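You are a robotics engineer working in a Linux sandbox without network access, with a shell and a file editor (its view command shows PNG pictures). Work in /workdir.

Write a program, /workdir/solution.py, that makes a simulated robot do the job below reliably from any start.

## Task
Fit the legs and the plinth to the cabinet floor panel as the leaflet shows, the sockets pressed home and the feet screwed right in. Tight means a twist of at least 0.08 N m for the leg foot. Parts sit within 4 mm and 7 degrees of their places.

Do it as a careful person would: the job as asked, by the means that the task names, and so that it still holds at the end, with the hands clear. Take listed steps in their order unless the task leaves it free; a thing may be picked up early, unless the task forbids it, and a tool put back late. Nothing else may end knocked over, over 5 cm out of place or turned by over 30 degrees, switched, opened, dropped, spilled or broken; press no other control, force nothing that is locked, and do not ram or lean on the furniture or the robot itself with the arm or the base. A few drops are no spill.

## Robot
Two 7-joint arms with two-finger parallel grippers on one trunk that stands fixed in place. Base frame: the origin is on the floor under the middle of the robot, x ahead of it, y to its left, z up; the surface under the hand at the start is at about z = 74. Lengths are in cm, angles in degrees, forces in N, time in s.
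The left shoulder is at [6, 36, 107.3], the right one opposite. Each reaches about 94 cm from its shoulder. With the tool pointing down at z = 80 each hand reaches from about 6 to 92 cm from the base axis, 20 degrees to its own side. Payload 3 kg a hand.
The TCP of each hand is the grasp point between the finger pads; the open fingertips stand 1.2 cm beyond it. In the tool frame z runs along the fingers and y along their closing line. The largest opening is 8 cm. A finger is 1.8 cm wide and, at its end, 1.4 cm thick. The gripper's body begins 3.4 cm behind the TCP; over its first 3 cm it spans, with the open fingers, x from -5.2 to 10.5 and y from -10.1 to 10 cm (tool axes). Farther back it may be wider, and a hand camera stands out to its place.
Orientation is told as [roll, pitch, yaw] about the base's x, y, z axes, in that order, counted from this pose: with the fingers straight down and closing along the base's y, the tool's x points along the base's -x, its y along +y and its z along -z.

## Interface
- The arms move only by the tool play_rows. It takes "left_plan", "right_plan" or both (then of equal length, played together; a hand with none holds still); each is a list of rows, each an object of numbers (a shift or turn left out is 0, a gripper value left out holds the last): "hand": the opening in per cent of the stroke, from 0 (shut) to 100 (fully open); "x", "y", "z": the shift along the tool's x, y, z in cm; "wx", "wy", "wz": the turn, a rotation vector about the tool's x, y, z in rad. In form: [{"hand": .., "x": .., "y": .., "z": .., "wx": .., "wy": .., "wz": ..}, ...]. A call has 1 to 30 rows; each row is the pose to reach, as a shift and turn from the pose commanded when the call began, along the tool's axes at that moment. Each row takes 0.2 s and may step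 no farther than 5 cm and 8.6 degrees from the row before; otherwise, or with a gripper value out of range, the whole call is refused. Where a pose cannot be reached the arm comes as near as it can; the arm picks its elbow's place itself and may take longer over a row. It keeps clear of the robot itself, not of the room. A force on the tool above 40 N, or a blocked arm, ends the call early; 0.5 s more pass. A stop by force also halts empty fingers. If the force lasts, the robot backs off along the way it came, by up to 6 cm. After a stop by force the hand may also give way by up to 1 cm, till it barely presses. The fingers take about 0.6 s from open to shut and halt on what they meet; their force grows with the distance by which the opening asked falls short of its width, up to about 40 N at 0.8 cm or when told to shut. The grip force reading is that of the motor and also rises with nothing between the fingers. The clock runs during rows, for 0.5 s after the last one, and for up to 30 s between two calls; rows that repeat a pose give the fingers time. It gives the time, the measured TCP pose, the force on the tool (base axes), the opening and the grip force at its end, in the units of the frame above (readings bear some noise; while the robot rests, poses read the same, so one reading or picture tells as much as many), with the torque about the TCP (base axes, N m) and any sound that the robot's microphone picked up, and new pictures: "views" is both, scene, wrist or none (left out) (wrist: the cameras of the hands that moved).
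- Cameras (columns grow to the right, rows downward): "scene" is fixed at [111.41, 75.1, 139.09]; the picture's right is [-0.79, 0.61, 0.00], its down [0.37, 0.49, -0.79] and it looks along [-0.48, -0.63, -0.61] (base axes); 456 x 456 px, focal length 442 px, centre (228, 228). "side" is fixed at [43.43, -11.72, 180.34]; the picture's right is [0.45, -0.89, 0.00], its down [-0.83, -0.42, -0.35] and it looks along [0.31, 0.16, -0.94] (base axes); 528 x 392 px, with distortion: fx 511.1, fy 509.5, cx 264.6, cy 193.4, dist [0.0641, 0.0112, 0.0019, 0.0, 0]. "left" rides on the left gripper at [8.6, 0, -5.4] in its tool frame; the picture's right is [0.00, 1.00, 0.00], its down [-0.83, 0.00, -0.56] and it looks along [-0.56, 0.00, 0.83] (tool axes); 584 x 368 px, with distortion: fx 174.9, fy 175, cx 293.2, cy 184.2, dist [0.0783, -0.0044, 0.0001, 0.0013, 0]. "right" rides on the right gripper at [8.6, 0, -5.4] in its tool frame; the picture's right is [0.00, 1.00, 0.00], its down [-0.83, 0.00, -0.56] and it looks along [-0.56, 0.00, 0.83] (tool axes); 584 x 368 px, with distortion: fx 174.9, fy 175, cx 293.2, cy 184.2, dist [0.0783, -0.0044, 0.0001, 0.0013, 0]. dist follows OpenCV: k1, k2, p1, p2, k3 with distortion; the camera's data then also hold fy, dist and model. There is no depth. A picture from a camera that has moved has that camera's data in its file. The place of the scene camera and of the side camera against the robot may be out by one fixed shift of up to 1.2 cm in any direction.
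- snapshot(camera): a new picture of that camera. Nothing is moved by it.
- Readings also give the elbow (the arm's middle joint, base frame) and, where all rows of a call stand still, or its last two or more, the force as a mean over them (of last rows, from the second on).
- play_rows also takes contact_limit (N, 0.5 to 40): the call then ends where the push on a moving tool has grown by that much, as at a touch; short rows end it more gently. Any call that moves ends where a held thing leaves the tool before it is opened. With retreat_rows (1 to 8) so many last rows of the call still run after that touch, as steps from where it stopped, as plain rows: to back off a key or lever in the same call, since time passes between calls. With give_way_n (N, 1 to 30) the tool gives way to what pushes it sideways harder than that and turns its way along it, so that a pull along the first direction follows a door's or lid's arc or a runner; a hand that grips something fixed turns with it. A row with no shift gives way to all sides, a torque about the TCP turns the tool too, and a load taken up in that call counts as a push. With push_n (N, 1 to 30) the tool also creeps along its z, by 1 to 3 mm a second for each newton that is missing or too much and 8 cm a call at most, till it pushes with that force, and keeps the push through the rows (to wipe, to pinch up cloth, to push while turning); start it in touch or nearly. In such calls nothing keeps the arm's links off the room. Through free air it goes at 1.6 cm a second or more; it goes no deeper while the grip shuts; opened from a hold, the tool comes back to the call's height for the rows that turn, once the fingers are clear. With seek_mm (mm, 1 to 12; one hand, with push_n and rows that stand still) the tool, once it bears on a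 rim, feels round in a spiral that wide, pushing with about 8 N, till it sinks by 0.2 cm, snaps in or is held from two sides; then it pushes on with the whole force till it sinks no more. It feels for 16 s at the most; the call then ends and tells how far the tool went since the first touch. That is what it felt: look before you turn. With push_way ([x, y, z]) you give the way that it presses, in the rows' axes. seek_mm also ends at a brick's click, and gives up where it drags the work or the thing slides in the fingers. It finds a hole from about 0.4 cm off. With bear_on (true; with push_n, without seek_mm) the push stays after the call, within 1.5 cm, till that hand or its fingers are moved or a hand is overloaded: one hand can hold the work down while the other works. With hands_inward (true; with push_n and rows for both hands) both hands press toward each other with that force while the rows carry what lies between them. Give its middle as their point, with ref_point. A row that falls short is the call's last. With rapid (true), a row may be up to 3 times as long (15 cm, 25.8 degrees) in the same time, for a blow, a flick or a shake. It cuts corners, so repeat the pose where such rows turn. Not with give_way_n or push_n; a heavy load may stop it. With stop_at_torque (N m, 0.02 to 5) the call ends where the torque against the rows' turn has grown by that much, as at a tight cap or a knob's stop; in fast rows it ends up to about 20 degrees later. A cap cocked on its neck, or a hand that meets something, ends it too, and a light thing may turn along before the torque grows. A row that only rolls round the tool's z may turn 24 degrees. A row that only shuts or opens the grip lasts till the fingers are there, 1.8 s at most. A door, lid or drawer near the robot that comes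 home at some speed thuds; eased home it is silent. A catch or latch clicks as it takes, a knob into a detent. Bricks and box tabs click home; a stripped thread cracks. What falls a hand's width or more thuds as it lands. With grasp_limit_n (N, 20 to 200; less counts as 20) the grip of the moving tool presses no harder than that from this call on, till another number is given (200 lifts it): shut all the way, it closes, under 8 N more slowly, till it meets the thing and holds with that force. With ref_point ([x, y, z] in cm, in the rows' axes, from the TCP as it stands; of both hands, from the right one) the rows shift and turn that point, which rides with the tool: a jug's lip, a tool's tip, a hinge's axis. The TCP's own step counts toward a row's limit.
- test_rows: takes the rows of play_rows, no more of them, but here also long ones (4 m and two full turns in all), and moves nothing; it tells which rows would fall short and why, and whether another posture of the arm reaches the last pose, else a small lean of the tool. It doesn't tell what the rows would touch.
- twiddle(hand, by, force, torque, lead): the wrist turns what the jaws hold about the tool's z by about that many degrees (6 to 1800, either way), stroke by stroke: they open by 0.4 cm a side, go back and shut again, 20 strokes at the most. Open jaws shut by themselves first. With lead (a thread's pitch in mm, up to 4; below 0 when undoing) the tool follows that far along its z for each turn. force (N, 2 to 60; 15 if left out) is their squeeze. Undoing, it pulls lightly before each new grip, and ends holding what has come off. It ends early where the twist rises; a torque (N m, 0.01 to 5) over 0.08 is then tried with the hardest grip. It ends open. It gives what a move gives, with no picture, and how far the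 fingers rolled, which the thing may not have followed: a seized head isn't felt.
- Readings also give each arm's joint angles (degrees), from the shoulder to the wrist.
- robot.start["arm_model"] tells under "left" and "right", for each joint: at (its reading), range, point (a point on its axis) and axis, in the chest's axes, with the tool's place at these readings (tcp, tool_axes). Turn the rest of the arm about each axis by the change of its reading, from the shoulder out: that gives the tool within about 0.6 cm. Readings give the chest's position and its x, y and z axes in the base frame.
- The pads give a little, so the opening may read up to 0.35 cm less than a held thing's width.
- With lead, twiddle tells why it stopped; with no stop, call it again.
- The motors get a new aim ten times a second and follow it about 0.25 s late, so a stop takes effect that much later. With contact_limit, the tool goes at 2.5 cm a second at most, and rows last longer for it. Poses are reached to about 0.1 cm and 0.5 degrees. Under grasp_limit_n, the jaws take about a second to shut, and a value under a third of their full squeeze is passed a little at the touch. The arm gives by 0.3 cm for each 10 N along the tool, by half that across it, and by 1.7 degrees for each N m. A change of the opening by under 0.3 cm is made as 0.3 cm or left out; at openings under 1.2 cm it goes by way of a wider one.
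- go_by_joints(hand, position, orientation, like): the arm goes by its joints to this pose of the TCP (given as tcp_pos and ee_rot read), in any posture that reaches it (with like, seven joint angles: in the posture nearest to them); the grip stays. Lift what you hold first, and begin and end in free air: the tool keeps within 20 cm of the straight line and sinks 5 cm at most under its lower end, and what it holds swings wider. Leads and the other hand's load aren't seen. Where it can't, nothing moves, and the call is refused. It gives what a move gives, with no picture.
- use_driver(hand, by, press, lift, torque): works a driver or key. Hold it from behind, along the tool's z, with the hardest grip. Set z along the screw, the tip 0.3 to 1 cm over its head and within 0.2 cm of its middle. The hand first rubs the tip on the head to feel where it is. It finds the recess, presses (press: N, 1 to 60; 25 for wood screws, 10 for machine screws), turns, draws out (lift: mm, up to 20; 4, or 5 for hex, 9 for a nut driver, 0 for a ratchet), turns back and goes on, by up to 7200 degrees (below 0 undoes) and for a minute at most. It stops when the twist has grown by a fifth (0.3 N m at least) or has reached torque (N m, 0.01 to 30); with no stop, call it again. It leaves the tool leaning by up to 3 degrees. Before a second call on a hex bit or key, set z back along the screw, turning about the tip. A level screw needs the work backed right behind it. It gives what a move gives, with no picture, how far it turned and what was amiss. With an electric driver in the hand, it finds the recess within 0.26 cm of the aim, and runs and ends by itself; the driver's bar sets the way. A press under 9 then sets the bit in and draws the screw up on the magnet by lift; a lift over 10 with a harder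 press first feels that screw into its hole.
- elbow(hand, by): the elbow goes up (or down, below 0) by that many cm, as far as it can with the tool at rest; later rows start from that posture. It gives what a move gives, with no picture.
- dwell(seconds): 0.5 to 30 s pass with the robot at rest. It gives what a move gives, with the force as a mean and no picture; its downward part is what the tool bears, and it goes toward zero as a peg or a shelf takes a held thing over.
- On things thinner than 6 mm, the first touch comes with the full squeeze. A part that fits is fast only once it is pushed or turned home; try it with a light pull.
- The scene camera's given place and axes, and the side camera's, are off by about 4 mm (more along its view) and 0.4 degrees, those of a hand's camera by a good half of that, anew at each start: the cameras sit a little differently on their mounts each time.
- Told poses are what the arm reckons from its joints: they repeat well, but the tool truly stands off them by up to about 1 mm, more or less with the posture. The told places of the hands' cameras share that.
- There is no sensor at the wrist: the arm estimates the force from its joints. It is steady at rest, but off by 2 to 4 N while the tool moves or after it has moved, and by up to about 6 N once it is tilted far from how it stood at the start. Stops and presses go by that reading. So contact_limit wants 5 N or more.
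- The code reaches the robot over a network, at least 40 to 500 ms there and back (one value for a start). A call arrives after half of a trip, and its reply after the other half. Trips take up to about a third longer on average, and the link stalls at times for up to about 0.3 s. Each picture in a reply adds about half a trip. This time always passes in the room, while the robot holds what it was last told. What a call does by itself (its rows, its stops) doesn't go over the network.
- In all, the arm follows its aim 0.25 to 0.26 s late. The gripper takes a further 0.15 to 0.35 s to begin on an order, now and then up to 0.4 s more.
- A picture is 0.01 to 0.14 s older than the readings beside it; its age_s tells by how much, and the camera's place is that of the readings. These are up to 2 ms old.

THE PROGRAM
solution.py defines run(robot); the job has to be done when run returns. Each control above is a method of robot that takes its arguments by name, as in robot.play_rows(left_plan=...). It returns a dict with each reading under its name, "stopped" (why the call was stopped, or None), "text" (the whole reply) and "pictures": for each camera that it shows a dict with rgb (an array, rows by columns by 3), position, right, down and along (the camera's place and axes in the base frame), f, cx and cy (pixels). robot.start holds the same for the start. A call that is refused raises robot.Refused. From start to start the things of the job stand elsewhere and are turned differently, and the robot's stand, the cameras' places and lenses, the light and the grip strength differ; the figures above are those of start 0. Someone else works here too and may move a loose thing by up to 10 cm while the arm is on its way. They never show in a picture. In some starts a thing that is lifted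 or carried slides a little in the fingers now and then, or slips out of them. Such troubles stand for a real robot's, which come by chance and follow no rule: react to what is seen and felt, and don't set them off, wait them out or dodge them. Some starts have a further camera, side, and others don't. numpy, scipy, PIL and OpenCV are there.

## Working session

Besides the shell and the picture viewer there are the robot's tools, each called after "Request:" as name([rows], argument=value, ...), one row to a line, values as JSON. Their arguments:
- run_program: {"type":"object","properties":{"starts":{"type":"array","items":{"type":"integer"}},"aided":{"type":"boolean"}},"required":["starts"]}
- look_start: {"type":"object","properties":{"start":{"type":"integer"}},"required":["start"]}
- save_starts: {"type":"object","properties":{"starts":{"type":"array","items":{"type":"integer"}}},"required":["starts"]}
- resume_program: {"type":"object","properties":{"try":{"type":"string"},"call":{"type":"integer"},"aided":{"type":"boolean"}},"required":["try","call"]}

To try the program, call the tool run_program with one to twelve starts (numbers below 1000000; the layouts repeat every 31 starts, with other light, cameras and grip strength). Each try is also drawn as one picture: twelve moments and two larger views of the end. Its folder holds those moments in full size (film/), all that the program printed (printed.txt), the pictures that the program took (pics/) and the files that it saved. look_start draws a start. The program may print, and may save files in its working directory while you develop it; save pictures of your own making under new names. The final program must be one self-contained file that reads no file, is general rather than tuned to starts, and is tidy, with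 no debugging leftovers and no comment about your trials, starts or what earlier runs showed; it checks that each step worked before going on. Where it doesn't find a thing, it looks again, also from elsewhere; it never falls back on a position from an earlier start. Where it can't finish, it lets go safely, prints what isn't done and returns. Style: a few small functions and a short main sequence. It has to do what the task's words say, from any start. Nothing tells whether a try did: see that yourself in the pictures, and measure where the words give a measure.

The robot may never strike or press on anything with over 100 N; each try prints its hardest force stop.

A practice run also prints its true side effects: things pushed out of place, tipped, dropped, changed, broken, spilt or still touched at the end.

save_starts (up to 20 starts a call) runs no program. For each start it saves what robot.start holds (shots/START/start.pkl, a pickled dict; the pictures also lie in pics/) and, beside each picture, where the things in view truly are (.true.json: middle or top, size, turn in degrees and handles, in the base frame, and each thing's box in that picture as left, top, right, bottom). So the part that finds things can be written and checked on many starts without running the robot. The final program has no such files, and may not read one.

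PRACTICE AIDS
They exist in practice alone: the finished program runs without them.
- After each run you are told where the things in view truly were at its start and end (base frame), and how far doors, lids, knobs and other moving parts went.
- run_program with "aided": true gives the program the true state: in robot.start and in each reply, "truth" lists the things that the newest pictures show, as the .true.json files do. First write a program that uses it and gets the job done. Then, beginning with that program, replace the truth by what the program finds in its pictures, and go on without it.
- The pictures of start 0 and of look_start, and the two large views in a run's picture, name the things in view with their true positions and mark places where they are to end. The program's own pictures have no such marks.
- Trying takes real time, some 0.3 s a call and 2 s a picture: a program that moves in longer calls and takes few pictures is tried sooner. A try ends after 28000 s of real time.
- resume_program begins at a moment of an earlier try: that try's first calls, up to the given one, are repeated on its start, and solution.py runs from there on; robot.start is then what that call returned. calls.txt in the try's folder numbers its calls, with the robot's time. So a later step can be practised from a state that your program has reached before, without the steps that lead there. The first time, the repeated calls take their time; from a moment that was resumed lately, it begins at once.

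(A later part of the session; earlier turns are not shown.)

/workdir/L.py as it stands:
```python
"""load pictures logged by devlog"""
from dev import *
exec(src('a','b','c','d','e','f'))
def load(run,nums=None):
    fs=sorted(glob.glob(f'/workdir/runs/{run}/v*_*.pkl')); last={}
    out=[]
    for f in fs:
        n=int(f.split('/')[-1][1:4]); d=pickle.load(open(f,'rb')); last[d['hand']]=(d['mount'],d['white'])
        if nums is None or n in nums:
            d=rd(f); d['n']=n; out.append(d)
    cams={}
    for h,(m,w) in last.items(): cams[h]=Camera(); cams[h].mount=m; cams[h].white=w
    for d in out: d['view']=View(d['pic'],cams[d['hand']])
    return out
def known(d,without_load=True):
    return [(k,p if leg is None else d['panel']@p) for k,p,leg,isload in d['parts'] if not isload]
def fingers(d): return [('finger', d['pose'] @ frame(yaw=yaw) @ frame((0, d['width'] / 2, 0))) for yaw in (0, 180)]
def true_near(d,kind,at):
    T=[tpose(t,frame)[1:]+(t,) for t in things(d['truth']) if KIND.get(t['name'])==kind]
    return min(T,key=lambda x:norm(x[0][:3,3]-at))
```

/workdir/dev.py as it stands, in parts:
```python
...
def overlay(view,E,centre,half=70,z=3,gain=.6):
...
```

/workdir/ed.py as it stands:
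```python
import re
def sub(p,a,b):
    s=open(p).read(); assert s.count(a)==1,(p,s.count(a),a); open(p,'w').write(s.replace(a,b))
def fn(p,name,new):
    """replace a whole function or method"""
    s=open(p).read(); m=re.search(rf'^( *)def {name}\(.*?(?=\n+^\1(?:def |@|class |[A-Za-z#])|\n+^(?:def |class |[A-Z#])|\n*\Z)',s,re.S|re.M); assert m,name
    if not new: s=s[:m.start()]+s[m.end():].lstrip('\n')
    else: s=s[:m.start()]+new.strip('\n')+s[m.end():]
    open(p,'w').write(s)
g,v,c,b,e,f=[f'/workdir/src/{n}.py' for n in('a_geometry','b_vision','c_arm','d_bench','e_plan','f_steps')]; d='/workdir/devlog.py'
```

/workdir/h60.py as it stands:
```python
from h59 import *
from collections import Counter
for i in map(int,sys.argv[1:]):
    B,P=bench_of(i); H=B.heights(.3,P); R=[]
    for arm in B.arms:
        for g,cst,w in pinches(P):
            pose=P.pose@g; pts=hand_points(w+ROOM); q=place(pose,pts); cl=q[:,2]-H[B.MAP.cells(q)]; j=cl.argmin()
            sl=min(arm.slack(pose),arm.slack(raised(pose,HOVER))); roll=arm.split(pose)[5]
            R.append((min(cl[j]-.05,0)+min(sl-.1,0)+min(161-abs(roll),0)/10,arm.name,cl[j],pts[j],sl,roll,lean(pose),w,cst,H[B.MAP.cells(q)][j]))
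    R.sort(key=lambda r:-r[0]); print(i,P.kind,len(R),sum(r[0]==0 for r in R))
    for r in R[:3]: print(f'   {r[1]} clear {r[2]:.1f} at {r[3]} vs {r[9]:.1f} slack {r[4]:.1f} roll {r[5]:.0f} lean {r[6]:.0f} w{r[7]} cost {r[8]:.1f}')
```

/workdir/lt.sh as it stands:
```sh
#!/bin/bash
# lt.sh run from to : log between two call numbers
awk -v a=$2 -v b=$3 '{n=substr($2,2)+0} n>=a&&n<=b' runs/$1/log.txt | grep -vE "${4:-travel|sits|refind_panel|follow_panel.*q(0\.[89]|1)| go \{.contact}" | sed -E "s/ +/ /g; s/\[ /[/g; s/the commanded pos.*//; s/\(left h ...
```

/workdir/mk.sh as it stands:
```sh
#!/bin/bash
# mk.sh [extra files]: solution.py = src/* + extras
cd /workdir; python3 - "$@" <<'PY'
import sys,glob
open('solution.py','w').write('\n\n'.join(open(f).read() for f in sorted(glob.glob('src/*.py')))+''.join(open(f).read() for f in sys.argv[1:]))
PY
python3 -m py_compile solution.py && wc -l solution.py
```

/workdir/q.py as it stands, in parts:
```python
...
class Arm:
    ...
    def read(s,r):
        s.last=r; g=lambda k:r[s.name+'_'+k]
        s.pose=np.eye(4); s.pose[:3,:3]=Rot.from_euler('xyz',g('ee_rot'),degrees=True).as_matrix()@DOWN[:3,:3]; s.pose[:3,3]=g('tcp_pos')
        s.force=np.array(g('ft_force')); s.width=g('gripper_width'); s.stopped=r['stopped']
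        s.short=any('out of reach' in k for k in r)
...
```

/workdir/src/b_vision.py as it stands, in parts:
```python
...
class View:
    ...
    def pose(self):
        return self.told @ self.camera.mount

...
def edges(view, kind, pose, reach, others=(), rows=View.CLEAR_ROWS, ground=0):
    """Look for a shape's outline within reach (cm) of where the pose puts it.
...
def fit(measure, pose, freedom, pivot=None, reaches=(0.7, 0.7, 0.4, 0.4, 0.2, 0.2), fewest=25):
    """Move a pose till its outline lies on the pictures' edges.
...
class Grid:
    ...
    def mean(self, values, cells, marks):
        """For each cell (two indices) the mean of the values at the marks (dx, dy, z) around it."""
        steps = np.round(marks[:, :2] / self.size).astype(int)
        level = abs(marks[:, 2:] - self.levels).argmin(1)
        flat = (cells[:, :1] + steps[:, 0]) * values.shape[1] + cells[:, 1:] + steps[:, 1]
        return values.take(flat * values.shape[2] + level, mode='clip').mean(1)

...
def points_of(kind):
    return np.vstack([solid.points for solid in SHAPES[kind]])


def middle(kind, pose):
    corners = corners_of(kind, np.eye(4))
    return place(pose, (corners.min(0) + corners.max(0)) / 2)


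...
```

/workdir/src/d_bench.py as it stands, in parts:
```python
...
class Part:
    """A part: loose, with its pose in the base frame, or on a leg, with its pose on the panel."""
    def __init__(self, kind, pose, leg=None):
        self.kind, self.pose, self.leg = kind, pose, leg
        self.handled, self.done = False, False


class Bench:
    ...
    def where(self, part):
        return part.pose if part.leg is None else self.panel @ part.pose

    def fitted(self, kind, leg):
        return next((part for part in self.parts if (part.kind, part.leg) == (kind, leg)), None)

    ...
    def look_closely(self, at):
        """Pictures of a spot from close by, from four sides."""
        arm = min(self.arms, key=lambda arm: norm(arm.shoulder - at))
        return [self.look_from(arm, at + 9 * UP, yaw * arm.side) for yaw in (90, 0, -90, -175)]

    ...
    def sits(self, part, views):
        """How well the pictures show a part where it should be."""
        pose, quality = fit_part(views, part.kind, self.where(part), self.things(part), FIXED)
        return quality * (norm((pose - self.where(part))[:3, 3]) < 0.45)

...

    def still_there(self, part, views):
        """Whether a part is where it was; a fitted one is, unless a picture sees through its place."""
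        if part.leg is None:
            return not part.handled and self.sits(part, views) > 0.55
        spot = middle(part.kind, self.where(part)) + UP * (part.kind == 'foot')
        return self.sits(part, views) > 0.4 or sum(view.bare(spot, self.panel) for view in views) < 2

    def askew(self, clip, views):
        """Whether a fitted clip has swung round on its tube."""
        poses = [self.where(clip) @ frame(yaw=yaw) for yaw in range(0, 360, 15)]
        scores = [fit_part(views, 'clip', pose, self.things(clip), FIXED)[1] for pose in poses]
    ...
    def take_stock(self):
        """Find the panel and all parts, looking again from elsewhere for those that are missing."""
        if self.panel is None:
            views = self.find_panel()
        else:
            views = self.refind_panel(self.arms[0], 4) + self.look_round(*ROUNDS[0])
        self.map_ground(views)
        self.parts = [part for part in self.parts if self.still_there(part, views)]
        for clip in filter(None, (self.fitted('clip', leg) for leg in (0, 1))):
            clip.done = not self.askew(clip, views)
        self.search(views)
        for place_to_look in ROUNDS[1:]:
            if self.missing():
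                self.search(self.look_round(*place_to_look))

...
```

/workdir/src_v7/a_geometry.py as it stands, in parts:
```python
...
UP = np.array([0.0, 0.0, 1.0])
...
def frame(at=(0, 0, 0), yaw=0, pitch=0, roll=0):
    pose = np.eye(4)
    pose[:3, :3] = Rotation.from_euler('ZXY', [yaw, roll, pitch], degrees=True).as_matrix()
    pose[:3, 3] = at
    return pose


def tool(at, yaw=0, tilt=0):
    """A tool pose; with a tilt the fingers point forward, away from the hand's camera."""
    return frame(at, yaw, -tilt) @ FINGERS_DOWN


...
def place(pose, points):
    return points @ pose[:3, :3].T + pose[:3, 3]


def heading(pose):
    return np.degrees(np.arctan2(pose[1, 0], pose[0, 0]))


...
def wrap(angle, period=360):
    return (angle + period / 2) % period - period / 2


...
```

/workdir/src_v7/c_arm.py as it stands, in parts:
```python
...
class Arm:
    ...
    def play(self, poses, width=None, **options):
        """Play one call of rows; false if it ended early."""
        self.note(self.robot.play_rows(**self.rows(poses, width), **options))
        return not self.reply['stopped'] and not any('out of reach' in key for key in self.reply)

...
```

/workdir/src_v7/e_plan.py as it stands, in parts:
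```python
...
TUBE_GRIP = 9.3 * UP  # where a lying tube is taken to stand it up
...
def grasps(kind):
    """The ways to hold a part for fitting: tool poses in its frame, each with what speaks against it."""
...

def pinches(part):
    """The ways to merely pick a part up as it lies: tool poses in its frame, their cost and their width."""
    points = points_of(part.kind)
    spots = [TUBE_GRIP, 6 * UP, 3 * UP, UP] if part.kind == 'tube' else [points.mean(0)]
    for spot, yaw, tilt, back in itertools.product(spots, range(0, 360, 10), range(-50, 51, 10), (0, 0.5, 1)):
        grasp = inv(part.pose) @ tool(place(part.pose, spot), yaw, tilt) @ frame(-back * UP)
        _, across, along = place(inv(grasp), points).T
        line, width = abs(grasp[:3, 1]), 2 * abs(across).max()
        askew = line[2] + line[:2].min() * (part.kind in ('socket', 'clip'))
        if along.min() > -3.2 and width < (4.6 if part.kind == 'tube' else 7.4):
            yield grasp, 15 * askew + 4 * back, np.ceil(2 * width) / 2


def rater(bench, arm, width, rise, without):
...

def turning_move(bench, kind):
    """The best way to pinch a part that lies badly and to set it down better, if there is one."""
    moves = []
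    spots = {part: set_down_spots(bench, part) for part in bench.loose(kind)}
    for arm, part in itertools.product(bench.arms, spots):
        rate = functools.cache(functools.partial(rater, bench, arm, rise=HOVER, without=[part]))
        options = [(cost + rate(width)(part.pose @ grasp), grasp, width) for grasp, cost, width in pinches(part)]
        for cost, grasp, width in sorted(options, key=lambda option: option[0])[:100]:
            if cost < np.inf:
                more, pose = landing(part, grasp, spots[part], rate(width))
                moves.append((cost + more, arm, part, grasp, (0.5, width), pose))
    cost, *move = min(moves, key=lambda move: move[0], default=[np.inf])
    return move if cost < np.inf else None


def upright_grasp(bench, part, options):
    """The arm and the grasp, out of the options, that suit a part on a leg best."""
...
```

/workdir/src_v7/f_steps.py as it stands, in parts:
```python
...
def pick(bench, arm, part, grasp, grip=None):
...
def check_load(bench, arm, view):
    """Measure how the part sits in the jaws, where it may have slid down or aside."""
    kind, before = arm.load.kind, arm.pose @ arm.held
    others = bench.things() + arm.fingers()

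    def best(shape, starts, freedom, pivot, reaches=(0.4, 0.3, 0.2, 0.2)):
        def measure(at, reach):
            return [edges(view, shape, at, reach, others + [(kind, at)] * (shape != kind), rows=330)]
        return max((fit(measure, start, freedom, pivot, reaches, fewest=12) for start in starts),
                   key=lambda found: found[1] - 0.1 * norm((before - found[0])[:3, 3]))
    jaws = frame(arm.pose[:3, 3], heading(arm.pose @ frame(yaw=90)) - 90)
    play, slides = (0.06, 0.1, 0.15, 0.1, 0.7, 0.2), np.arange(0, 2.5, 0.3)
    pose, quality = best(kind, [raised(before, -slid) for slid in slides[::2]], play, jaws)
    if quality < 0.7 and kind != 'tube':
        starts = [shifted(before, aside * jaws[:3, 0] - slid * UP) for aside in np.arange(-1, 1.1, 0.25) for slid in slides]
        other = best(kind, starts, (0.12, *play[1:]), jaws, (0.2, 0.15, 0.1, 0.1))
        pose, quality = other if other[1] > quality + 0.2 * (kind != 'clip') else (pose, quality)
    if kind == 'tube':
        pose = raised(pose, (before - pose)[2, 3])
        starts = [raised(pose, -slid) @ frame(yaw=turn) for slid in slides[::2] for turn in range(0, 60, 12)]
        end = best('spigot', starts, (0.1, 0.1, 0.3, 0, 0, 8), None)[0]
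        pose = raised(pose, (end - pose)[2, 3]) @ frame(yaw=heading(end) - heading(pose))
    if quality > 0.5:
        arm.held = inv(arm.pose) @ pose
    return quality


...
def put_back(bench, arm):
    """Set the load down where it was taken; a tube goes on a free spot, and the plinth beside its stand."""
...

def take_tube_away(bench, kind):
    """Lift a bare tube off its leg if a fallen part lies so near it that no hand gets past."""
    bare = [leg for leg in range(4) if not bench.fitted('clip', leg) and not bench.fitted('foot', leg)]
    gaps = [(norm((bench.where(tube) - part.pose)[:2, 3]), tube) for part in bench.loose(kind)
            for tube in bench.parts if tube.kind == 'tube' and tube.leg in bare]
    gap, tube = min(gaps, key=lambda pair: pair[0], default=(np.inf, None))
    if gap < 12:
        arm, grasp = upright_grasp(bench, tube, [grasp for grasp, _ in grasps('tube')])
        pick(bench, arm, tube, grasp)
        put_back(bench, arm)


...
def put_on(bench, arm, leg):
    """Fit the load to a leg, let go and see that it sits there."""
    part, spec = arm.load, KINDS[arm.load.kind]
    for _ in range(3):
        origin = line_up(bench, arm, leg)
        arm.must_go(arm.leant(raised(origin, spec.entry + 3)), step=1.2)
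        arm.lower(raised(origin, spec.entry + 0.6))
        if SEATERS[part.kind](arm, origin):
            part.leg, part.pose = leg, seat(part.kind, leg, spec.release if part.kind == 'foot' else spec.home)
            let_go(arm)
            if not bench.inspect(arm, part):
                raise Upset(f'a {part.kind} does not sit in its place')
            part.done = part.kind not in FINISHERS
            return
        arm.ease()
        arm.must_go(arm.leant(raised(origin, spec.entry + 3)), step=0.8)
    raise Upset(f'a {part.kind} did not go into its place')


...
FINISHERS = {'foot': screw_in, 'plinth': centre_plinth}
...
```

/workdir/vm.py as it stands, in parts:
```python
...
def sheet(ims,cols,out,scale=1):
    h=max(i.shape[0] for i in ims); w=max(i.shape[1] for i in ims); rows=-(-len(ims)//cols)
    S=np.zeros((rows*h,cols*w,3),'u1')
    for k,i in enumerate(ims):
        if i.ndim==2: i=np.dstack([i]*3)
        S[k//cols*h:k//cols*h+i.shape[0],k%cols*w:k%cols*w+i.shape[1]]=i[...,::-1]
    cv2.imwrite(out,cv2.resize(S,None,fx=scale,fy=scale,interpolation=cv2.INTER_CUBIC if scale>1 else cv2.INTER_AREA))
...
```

```bash
cd /workdir; OMP_NUM_THREADS=1 python3 h60.py 48 57; cat h61.py; OMP_NUM_THREADS=1 timeout 500 python3 h61.py clip new | tail -25
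```

```text
48 foot 2376 0
   right clear -1.0 at [ 0.9  -3.55  1.2 ] vs 76.4 slack 1.0 roll -63 lean 30 w6.0 cost 11.1
   right clear -1.0 at [ 0.9  -3.55  1.2 ] vs 76.4 slack 1.3 roll -53 lean 30 w6.0 cost 12.7
   right clear -1.0 at [ 0.9  -3.55  1.2 ] vs 76.4 slack 1.4 roll -43 lean 30 w6.0 cost 14.0
57 tube 304 0
   left clear -0.1 at [-0.9   3.05  1.2 ] vs 76.4 slack 15.7 roll 54 lean 0 w5.0 cost 5.3
   left clear -0.1 at [-0.9  -3.05  1.2 ] vs 76.4 slack 15.7 roll -136 lean 0 w5.0 cost 5.3
   left clear -0.1 at [-0.9  -3.05  1.2 ] vs 76.4 slack 15.7 roll -126 lean 0 w5.0 cost 5.3
"""check_load on all logged pictures of a held kind"""
from h11 import *
import multiprocessing as mp,os
kind=sys.argv[1]
class A: pass
def job(f):
    run=f.split('/')[1]; d=rd(f)
    if d['load']!=kind or not things(d['truth']): return
    cam=Camera(); cam.mount,cam.white=d['mount'],d['white']; v=View(d['pic'],cam)
    arm=A(); arm.pose,arm.held,arm.load=d['pose'],d['held'],Part(kind,None); arm.fingers=lambda:fingers(d); B=A(); B.things=lambda:known(d)
    p=arm.pose@arm.held
    try: T=true_near(d,kind,p[:3,3])[1]
    except ValueError: return
    c=lambda p:place(p,np.array(MID[kind],float))-T['centre']
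    if norm(c(p))>3 or d['width']<1: return
    q=check_load(B,arm,v); return run,f.split('/')[-1][:4],round(float(q),2),c(p),c(arm.pose@arm.held)
if __name__=='__main__':
    if not os.path.exists('held.pkl') or len(sys.argv)>2: pickle.dump([(f,pickle.load(open(f,'rb'))['load']) for f in sorted(glob.glob('runs/0[2-9]*/v*_line_up.pkl')) if f>'runs/024'],open('held.pkl','wb'))
    F=[f for f,k in pickle.load(open('held.pkl','rb')) if k==kind]
    with mp.Pool(2) as p: R=[r for r in p.map(job,F,4) if r]
    E=np.array([norm(r[4][:2]) for r in R]); print(len(R),'xy err 50/90/100',np.percentile(E,[50,90,100]),'q 0/10/50',np.percentile([r[2] for r in R],[0,10,50]))
    for r in R:
        if norm(r[4][:2])>.22 or abs(r[4][2])>.3 or norm(r[3])>.45: print(*r)
74 xy err 50/90/100 [0.1  0.21 0.6 ] q 0/10/50 [0.52 0.68 0.75]
024_start13 v064 0.75 [ 0.04 -0.24  0.08] [ 0.06 -0.24  0.03]
024_start19 v080 0.89 [ 0.1   0.62 -0.03] [0.03 0.1  0.06]
024_start19 v081 0.89 [ 0.11  0.55 -0.05] [0.07 0.05 0.  ]
024_start19 v082 0.89 [0.06 0.46 0.04] [0.04 0.13 0.09]
027_start316 v065 0.66 [ 0.11 -0.59 -0.26] [ 0.16 -0.57 -0.27]
027_start316 v066 0.68 [ 0.17 -0.64 -0.23] [ 0.14 -0.38 -0.22]
028_start334 v060 0.86 [-0.02  0.3  -0.01] [-0.06  0.24  0.08]
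029_start335 v060 0.73 [-0.04 -0.26  0.05] [-0.08 -0.25  0.03]
031_start381 v072 0.75 [0.06 0.24 0.02] [0.07 0.24 0.09]
031_start395 v104 0.85 [-0.01 -0.44 -0.1 ] [-0.06  0.02  0.  ]
```

```bash
cd /workdir; python3 - <<'E'
from ed import *
fn(e,'pinches','''
def pinches(part):
    """The ways to merely pick a part up as it lies: tool poses in its frame, their cost and their width."""
    points = points_of(part.kind)
    spots = [TUBE_GRIP, 6 * UP, 3 * UP, UP] if part.kind == 'tube' else [points.mean(0)]
    for spot, yaw, tilt, back in itertools.product(spots, range(0, 360, 10), range(-50, 51, 10), np.arange(0, 3, 0.5)):
        grasp = inv(part.pose) @ tool(place(part.pose, spot), yaw, tilt) @ frame(-back * UP)
        _, across, along = place(inv(grasp), points).T
        line, width = abs(grasp[:3, 1]), 2 * abs(across).max()
        askew = line[2] + line[:2].min() * (part.kind in ('socket', 'clip'))
        if -3.2 < along.min() < 0.5 and width < (4.6 if part.kind == 'tube' else 7.4):
            yield grasp, 15 * askew + 4 * max(back, back ** 2), np.ceil(2 * width) / 2
''')
sub(e,'''def turning_move(bench, kind):
    """The best way to pinch a part that lies badly and to set it down better, if there is one."""''','''def turning_move(bench, kind, *gone):
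    """The best way to pinch a part that lies badly and to set it down better, if there is one."""''')
sub(e,"without=[part]))","without=[part, *gone]))")
fn(f,'take_tube_away','''
def take_tube_away(bench, kind):
    """Lift a bare tube off its leg if only that keeps the hands from a fallen part."""
    for leg in range(4):
        tube, bare = bench.fitted('tube', leg), not bench.fitted('clip', leg) and not bench.fitted('foot', leg)
        if tube and bare and turning_move(bench, kind, tube):
            arm, grasp = upright_grasp(bench, tube, [grasp for grasp, _ in grasps('tube')])
            pick(bench, arm, tube, grasp)
            put_back(bench, arm)
            return
''')
fn(b,'still_there','''
    def still_there(self, part, views):
        """Whether a part is where it was. One that was seen fitted is, unless pictures see through its place."""
        if part.leg is None:
            return not part.handled and self.sits(part, views) > 0.55
        spot = middle(part.kind, self.where(part)) + UP * (part.kind == 'foot')
        if part.handled:
            return self.sits(part, views + self.look_closely(spot)) > 0.5
        return self.sits(part, views) > 0.4 or sum(view.bare(spot, self.panel) for view in views) < 2
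''')
E
OMP_NUM_THREADS=1 python3 h59.py 48 57;  ./lt.sh 034_start379 150 212 "travel|refind_panel|sits|go \{" 150
```

```text
48 foot t54 [89. -9. 76.] turn right lean 30 w6.0 to [ 61. -43.  74.] over 18 lean 10 3s
57 tube t84 [66. 26. 76.] turn left lean 30 w5.0 to [65. 59. 74.] over 5 lean 54 4s
#150 press {p8, 'seek_mm': 6} [74.0, 0.9, 78.7] F [-3.4, -1.6, 7.7] w 4.04 {'the left tool went since the first touch': [-0.25, 0.66, 0.0]}
#150 feel_way h0.82
#151 press {p30, 'give_way_n': 3} [73.97, 0.9, 78.7] F [-2.2, -1.1, 29.2] w 4.04 
#154 press {p8, 'seek_mm': 6} [73.61, 1.61, 78.71] F [-7.4, -1.1, 8.1] w 4.04 {'the left tool went since the first touch': [-0.17, 0.62, -0.01]}
#154 feel_way h0.83
#158 check_load v37 socket q0.29 w4.03 err[-0.03 0.23 -0.05] yaw9.1 lean0.4/10
#158 follow_panel v37 q0.23 err[1.01 -0.89 0. ] yaw-1.3 lean0.0/0
#162 follow_panel v39 q0.95 err[-0.04 -0.05 -0. ] yaw0.0 lean0.0/0
#164 check_load v40 socket q0.30 w4.03 err[-0.02 0.25 0.04] yaw9.0 lean0.2/10
#164 follow_panel v40 q1.00 err[-0.1 -0.04 0. ] yaw0.1 lean0.0/0
#168 sink h1.36 off[-0.06 0.03]
#169 press {p30, 'give_way_n': 3} [74.01, 0.63, 79.01] F [-1.6, 1.1, 4.1] w 4.0 row 6 : F passed its limit at 4 
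#171 press {p8, 'seek_mm': 6} [74.68, 0.56, 79.02] F [-0.7, 3.9, 5.8] w 3.61 {'the left tool went since the first touch': [0.59, -0.05, 0.01]}
#171 feel_way h1.14
#172 press {p30, 'give_way_n': 3} [74.68, 0.5, 79.0] F [-2.3, 2.7, 28.4] w 3.61 
#175 press {p8, 'seek_mm': 6} [74.5, 1.25, 79.0] F [-2.6, 1.4, 5.4] w 3.61 {'the left tool went since the first touch': [0.14, 0.65, 0.0]}
#175 feel_way h1.12
#176 press {p30, 'give_way_n': 3} [74.62, 1.22, 79.0] F [-2.5, -0.1, 30.3] w 3.61 
#179 press {p8, 'seek_mm': 6} [74.53, 2.01, 78.99] F [-2.9, 1.0, 8.5] w 3.6 {'the left tool went since the first touch': [0.12, 0.66, 0.0]}
#179 feel_way h1.11
#180 press {p30, 'give_way_n': 3} [74.7, 1.95, 78.97] F [-1.4, -0.7, 29.0] w 3.6 
#183 press {p8, 'seek_mm': 6} [74.51, 2.79, 78.98] F [-3.9, 0.6, 8.8] w 3.6 {'the left tool went since the first touch': [0.09, 0.66, -0.01]}
#183 feel_way h1.10
#187 check_load v41 socket q0.66 w3.6 err[-0.02 -0.19 -0.07] yaw30.3 lean0.1/0
#187 follow_panel v41 q0.99 err[-0.08 -0.05 0. ] yaw-0.4 lean0.0/0
#191 sink h1.05 off[0.02 -0.05]
#192 press {p30, 'give_way_n': 3} [73.21, 0.94, 78.95] F [-2.0, 1.1, 30.2] w 3.6 
#195 press {p8, 'seek_mm': 6} [73.01, 1.69, 78.94] F [-3.6, -0.6, 6.2] w 3.6 {'the left tool went since the first touch': [0.08, 0.61, -0.02]}
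#195 feel_way h1.03
#196 press {p30, 'give_way_n': 3} [73.13, 1.66, 78.93] F [-3.0, -0.1, 30.5] w 3.6 
#199 press {p8, 'seek_mm': 6} [72.9, 2.41, 78.94] F [-3.2, 0.7, 7.1] w 3.6 {'the left tool went since the first touch': [0.06, 0.63, -0.02]}
#199 feel_way h1.03
#200 press {p30, 'give_way_n': 3} [73.04, 2.4, 78.9] F [-3.6, -1.2, 30.9] w 3.6 
#203 press {p8, 'seek_mm': 6} [72.88, 3.15, 78.9] F [-3.4, 1.8, 7.6] w 3.6 {'the left tool went since the first touch': [0.14, 0.6, -0.01]}
#203 feel_way h0.99
#204 press {p30, 'give_way_n': 3} [72.98, 3.11, 78.86] F [-3.6, 2.1, 30.6] w 3.6 
#207 press {p8, 'seek_mm': 6} [72.82, 3.87, 78.86] F [-2.2, 0.3, 7.0] w 3.6 {'the left tool went since the first touch': [0.1, 0.63, -0.02]}
#207 feel_way h0.95
#209 UPSET a socket did not go into its place put_on
```

```bash
cd /workdir; ./lt.sh 034_start379 118 150 "travel|refind_panel|sits" 170; python3 - <<'E'
from L import *
ims=[]
for n in (35,36,37,41):
    d=load('034_start379',[n])[0]; v=d['view']
    if d['load']:
        p=d['pose']@d['held']; E=[edges(v,'socket',p,.2,known(d)+fingers(d),rows=330)]; c=p[:3,3]
    else: E=[]; c=d['pose'][:3,3]-6*UP
    ims.append(overlay(v,E,c,half=70,z=2,gain=.45))
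sheet(ims,4,'o.png',1)
E
```

```text
#118 sink h0.86 off[0.06 -0.03]
#119 press {p30, 'give_way_n': 3} [75.39, 17.48, 77.84] F [-1.3, 2.4, 28.7] w 3.6 {'heard': 'snap'}
#122 grip {} [75.16, 17.57, 77.81] F [1.0, 0.5, 0.3] w 5.0 
#124 follow_panel v33 q0.88 err[-0.01 -0.04 0. ] yaw-0.3 lean0.0/0
#124 inspect True socket 0 socket[75.2 17.6 76.6]y-90t0
#124 next_move socket [73.51 40.72 76.4 ] -> leg 1 left tilt 12 cost 3.2
#126 sight v34 moved 0.04 err[-0.09 0.06 0.05] yaw0.4 lean0.0/0
#128 sight v35 moved 0.08 err[-0.11 -0.01 0.05] yaw0.3 lean0.0/0
#131 grip {} [73.46, 40.73, 78.5] F [0.3, 1.4, -1.4] w 4.08 
#135 check_load v36 socket q0.63 w4.06 err[0.03 0.08 0.09] yaw6.8 lean0.1/0
#135 follow_panel v36 q1.00 err[-0.09 -0.09 0. ] yaw-0.3 lean0.0/0
#138 sink h1.15 off[0.07 -0.02]
#139 press {p30, 'give_way_n': 3} [75.0, -0.05, 79.02] F [-2.0, 0.5, 29.5] w 4.06 
#142 press {p8, 'seek_mm': 6} [74.69, -0.56, 78.8] F [7.4, -2.5, 5.3] w 4.06 {'the left tool went since the first touch': [-0.13, -0.66, -0.19]}
#142 feel_way h0.92
#143 press {p30, 'give_way_n': 3} [74.73, -0.45, 78.72] F [-0.1, 2.5, 29.2] w 4.06 
#146 press {p8, 'seek_mm': 6} [74.34, 0.17, 78.7] F [-5.4, -0.5, 8.1] w 4.06 {'the left tool went since the first touch': [-0.18, 0.57, 0.0]}
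#146 feel_way h0.82
#147 press {p30, 'give_way_n': 3} [74.31, 0.18, 78.7] F [-3.5, -0.7, 29.3] w 4.04 
#150 press {p8, 'seek_mm': 6} [74.0, 0.9, 78.7] F [-3.4, -1.6, 7.7] w 4.04 {'the left tool went since the first touch': [-0.25, 0.66, 0.0]}
#150 feel_way h0.82
```

View /workdir/o.png

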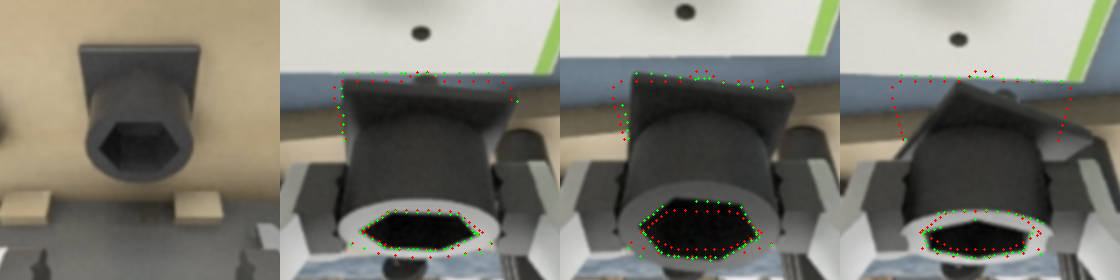

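```bash
cd /workdir; python3 - <<'E'
s=open('h61.py').read()
s=s.replace("c=lambda p:place(p,np.array(MID[kind],float))-T['centre']","c=lambda p:place(p,np.array(MID[kind],float))-T['centre']; yw=lambda p:round(wrap(heading(p)-T['yaw']-90,180),1)")
s=s.replace("c(p),c(arm.pose@arm.held)","c(p),c(arm.pose@arm.held),yw(p),yw(arm.pose@arm.held),d['width'],T['tilt']")
s=s.replace("arm.load=d['pose'],d['held'],Part(kind,None);","arm.load=d['pose'],d['held'],Part(kind,None); arm.width=d['width'];")
s=s.replace("    for r in R:\n","    print('yaw before/after',np.percentile([abs(r[5]) for r in R],[50,90,97,100]),np.percentile([abs(r[6]) for r in R],[50,90,97,100]),'corner',sum(r[7]>3.75 for r in R))\n    for r in R:\n")
s=s.replace("or norm(r[3])>.45:","or norm(r[3])>.45 or kind=='socket' and max(abs(r[5]),abs(r[6]))>2.5:")
open('h61.py','w').write(s)
E
OMP_NUM_THREADS=1 timeout 500 python3 h61.py socket | tail -40
```

```text
220 xy err 50/90/100 [0.1  0.19 0.37] q 0/10/50 [0.28 0.72 0.88]
yaw before/after [ 0.3   0.6   8.54 30.3 ] [ 0.3   0.6   8.54 30.3 ] corner 108
024_start10 v052 0.69 [ 0.13 -0.21 -0.3 ] [ 0.09 -0.24 -0.25] -0.8 -0.8 4.16 3
024_start13 v032 0.89 [ 0.06 -0.16 -0.03] [ 0.15 -0.2  -0.03] -1.2 -1.2 4.16 0
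028_start328 v032 0.92 [-0.07  0.01  0.08] [-0.01 -0.26  0.01] 0.5 0.5 4.08 0
028_start328 v036 0.59 [ 0.03 -0.01 -0.01] [ 0.05 -0.01  0.01] 8.2 8.2 4.04 0
028_start328 v037 0.6 [-0.01  0.11  0.01] [0.   0.1  0.06] 11.9 11.9 4.0 2
028_start328 v038 0.47 [-0.04  0.16  0.03] [-0.04  0.16  0.03] 16.6 16.6 3.9 2
028_start331 v028 0.92 [ 0.03 -0.12 -0.05] [ 0.3  -0.1  -0.23] -0.8 -0.8 3.59 0
028_start331 v032 0.93 [-0.    0.07  0.01] [ 0.02 -0.25  0.01] -0.5 -0.5 4.08 0
029_start337 v028 0.83 [ 0.16  0.14 -0.14] [ 0.18  0.14 -0.02] 0.2 0.2 3.6 0
029_start340 v020 0.88 [0.16 0.06 0.02] [0.16 0.2  0.04] 0.0 -0.0 3.6 0
030_start337 v048 0.87 [-0.03  0.25 -0.09] [-0.01  0.23  0.  ] -0.3 -0.3 4.17 0
030_start340 v020 0.89 [ 0.16  0.1  -0.04] [ 0.17  0.18 -0.01] 0.0 -0.0 3.6 0
030_start5 v028 0.99 [0.18 0.09 0.01] [ 0.13  0.19 -0.02] 0.1 0.1 3.6 0
030_start9 v032 0.88 [ 0.05 -0.13  0.04] [ 0.17 -0.14  0.05] 0.2 0.2 4.08 0
031_start389 v036 0.94 [-0.03 -0.12 -0.03] [ 0.1  -0.36 -0.05] 0.3 0.3 4.09 0
032_start372 v032 0.56 [0.03 0.22 0.06] [-0.    0.21  0.13] -5.8 -5.8 4.06 1
032_start372 v033 0.52 [-0.01  0.22 -0.03] [ 0.04 -0.28 -0.03] -12.4 -12.4 3.99 2
032_start372 v034 0.42 [ 0.  -0.1 -0. ] [ 0.  -0.1 -0. ] -15.7 -15.7 3.93 3
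034_start379 v036 0.63 [0.04 0.08 0.07] [0.01 0.07 0.09] 6.8 6.8 4.06 0
034_start379 v037 0.3 [-0.03  0.23 -0.05] [-0.03  0.23 -0.05] 9.1 9.1 4.03 10
034_start379 v040 0.28 [-0.02  0.25  0.04] [-0.02  0.25  0.04] 9.0 9.0 4.03 10
034_start379 v041 0.66 [-0.04  0.56 -0.04] [-0.04 -0.18 -0.07] 30.3 30.3 3.6 0
```

```bash
cd /workdir; python3 - <<'E'
from ed import *
sub(f,'''    if quality < 0.7 and kind != 'tube':
''','''    if quality < 0.75 and kind == 'socket':  # held by the corners of its boss, it may have twisted
        other = best(kind, [pose @ frame(yaw=turn) for turn in range(-30, 31, 6)], (*play[:5], 5), jaws)
        pose, quality = other if other[1] > quality + 0.08 else (pose, quality)
    if quality < 0.7 and kind != 'tube':
''')
E
OMP_NUM_THREADS=1 timeout 500 python3 h61.py socket | tail -40
```

```text
220 xy err 50/90/100 [0.1  0.19 0.32] q 0/10/50 [0.45 0.72 0.88]
yaw before/after [ 0.3   0.6   8.54 30.3 ] [ 0.3   0.6   3.34 30.3 ] corner 108
024_start10 v052 0.69 [ 0.13 -0.21 -0.3 ] [ 0.09 -0.24 -0.25] -0.8 -0.8 4.16 3
024_start13 v032 0.89 [ 0.06 -0.16 -0.03] [ 0.15 -0.2  -0.03] -1.2 -1.2 4.16 0
028_start328 v032 0.92 [-0.07  0.01  0.08] [-0.01 -0.26  0.01] 0.5 0.5 4.08 0
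028_start328 v036 0.59 [ 0.03 -0.01 -0.01] [ 0.05 -0.01  0.01] 8.2 8.2 4.04 0
028_start328 v037 0.6 [-0.01  0.11  0.01] [0.   0.1  0.06] 11.9 11.9 4.0 2
028_start328 v038 0.6 [-0.04  0.16  0.03] [-0.03  0.15  0.11] 16.6 -7.1 3.9 2
028_start331 v028 0.92 [ 0.03 -0.12 -0.05] [ 0.3  -0.1  -0.23] -0.8 -0.8 3.59 0
028_start331 v032 0.93 [-0.    0.07  0.01] [ 0.02 -0.25  0.01] -0.5 -0.5 4.08 0
028_start331 v036 0.66 [ 0.04  0.13 -0.05] [0.05 0.09 0.02] -0.3 -3.8 4.16 0
029_start337 v028 0.83 [ 0.16  0.14 -0.14] [ 0.18  0.14 -0.02] 0.2 0.2 3.6 0
029_start340 v020 0.88 [0.16 0.06 0.02] [0.16 0.2  0.04] 0.0 -0.0 3.6 0
030_start337 v048 0.87 [-0.03  0.25 -0.09] [-0.01  0.23  0.  ] -0.3 -0.3 4.17 0
030_start340 v020 0.89 [ 0.16  0.1  -0.04] [ 0.17  0.18 -0.01] 0.0 -0.0 3.6 0
030_start5 v028 0.99 [0.18 0.09 0.01] [ 0.13  0.19 -0.02] 0.1 0.1 3.6 0
030_start9 v032 0.88 [ 0.05 -0.13  0.04] [ 0.17 -0.14  0.05] 0.2 0.2 4.08 0
032_start372 v032 0.66 [0.03 0.22 0.06] [-0.01  0.18  0.13] -5.8 -1.7 4.06 1
032_start372 v033 0.56 [-0.01  0.22 -0.03] [-0.01  0.23  0.09] -12.4 3.0 3.99 2
032_start372 v034 0.84 [ 0.  -0.1 -0. ] [ 0.02 -0.1  -0.02] -15.7 1.5 3.93 3
034_start379 v036 0.79 [0.04 0.08 0.07] [-0.04  0.06  0.09] 6.8 0.3 4.06 0
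034_start379 v037 0.47 [-0.03  0.23 -0.05] [-0.03  0.23 -0.05] 9.1 9.1 4.03 10
034_start379 v040 0.45 [-0.02  0.25  0.04] [-0.02  0.25  0.04] 9.0 9.0 4.03 10
034_start379 v041 0.66 [-0.04  0.56 -0.04] [-0.04 -0.18 -0.07] 30.3 30.3 3.6 0
```

```bash
cd /workdir; python3 - <<'E'
from L import *
ims=[]
for run,n in (('028_start328',36),('028_start328',37),('028_start331',36),('034_start379',41)):
    d=load(run,[n])[0]; v=d['view']; p=d['pose']@d['held']; O=known(d)+fingers(d); T=true_near(d,'socket',p[:3,3])[1]
    jaws=frame(d['pose'][:3,3],heading(d['pose']@frame(yaw=90))-90)
    print([ (t,round(wrap(heading(r[0])-T['yaw']-90,180)),round(r[1],2)) for t in range(-30,31,6) for r in [fit(lambda at,r:[edges(v,'socket',at,r,O,rows=330)],p@frame(yaw=t),(.06,.1,.15,.1,.7,5),jaws,(.4,.3,.2,.2),fewest=12)]])
    p=p@frame(yaw=-wrap(heading(p)-T['yaw']-90,180)); E=[edges(v,'socket',p,.2,O,rows=330)]; c=p[:3,3]+UP
    ims.append(overlay(v,E,c,half=70,z=2,gain=.6))
sheet(ims,4,'o.png',1)
E
```

```text
[(-30, -21, np.float32(0.42)), (-24, -13, np.float32(0.49)), (-18, -7, np.float32(0.59)), (-12, -2, np.float32(0.67)), (-6, -1, np.float32(0.66)), (0, 5, np.float32(0.57)), (6, 12, np.float32(0.55)), (12, 19, np.float32(0.43)), (18, 26, np.float32(0.39)), (24, 31, np.float32(0.39)), (30, 40, np.float32(0.44))]
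[(-30, -16, np.float32(0.49)), (-24, -8, np.float32(0.59)), (-18, -4, np.float32(0.6)), (-12, -2, np.float32(0.64)), (-6, 7, np.float32(0.68)), (0, 9, np.float32(0.61)), (6, 14, np.float32(0.5)), (12, 24, np.float32(0.42)), (18, 30, np.float32(0.38)), (24, 37, np.float32(0.39)), (30, 45, np.float32(0.5))]
[(-30, -30, np.float32(0.38)), (-24, -25, np.float32(0.4)), (-18, -17, np.float32(0.39)), (-12, -9, np.float32(0.54)), (-6, -4, np.float32(0.63)), (0, 0, np.float32(0.55)), (6, 3, np.float32(0.58)), (12, 10, np.float32(0.52)), (18, 16, np.float32(0.38)), (24, 23, np.float32(0.4)), (30, 30, np.float32(0.37))]
[(-30, 1, np.float32(0.37)), (-24, 8, np.float32(0.27)), (-18, 12, np.float32(0.29)), (-12, 20, np.float32(0.36)), (-6, 25, np.float32(0.37)), (0, 30, np.float32(0.38)), (6, 36, np.float32(0.38)), (12, 43, np.float32(0.36)), (18, 47, np.float32(0.26)), (24, 56, np.float32(0.31)), (30, 59, np.float32(0.28))]
```

View /workdir/o.png

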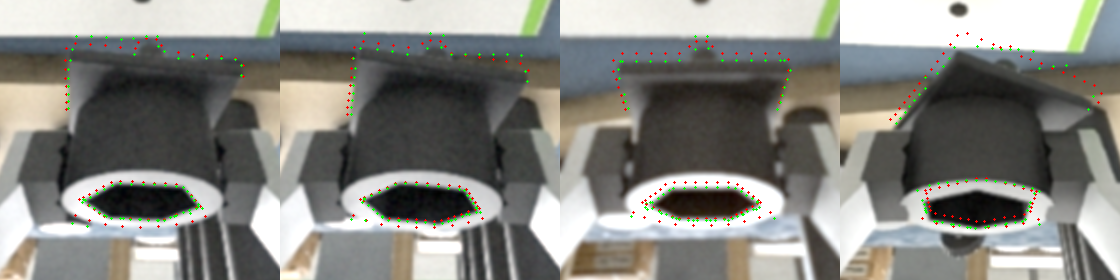

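```bash
cd /workdir; python3 - <<'E'
from ed import *
sub(b,'''        self.handled, self.done = False, False
''','''        self.handled = False  # a hand has been at it since it was last seen
        self.done = False
''')
sub(b,'''        for clip in filter(None, (self.fitted('clip', leg) for leg in (0, 1))):
            clip.done = not self.askew(clip, views)
''','''        for part in self.parts:
            part.handled = False
            if part.leg is not None and part.kind not in ('foot', 'plinth'):
                part.done = part.kind != 'clip' or not self.askew(part, views)
''')
sub(f,"            part.done = part.kind not in FINISHERS\n","            part.handled, part.done = False, part.kind not in FINISHERS\n")
E
./mk.sh devlog.py
```

```text
1656 solution.py
```

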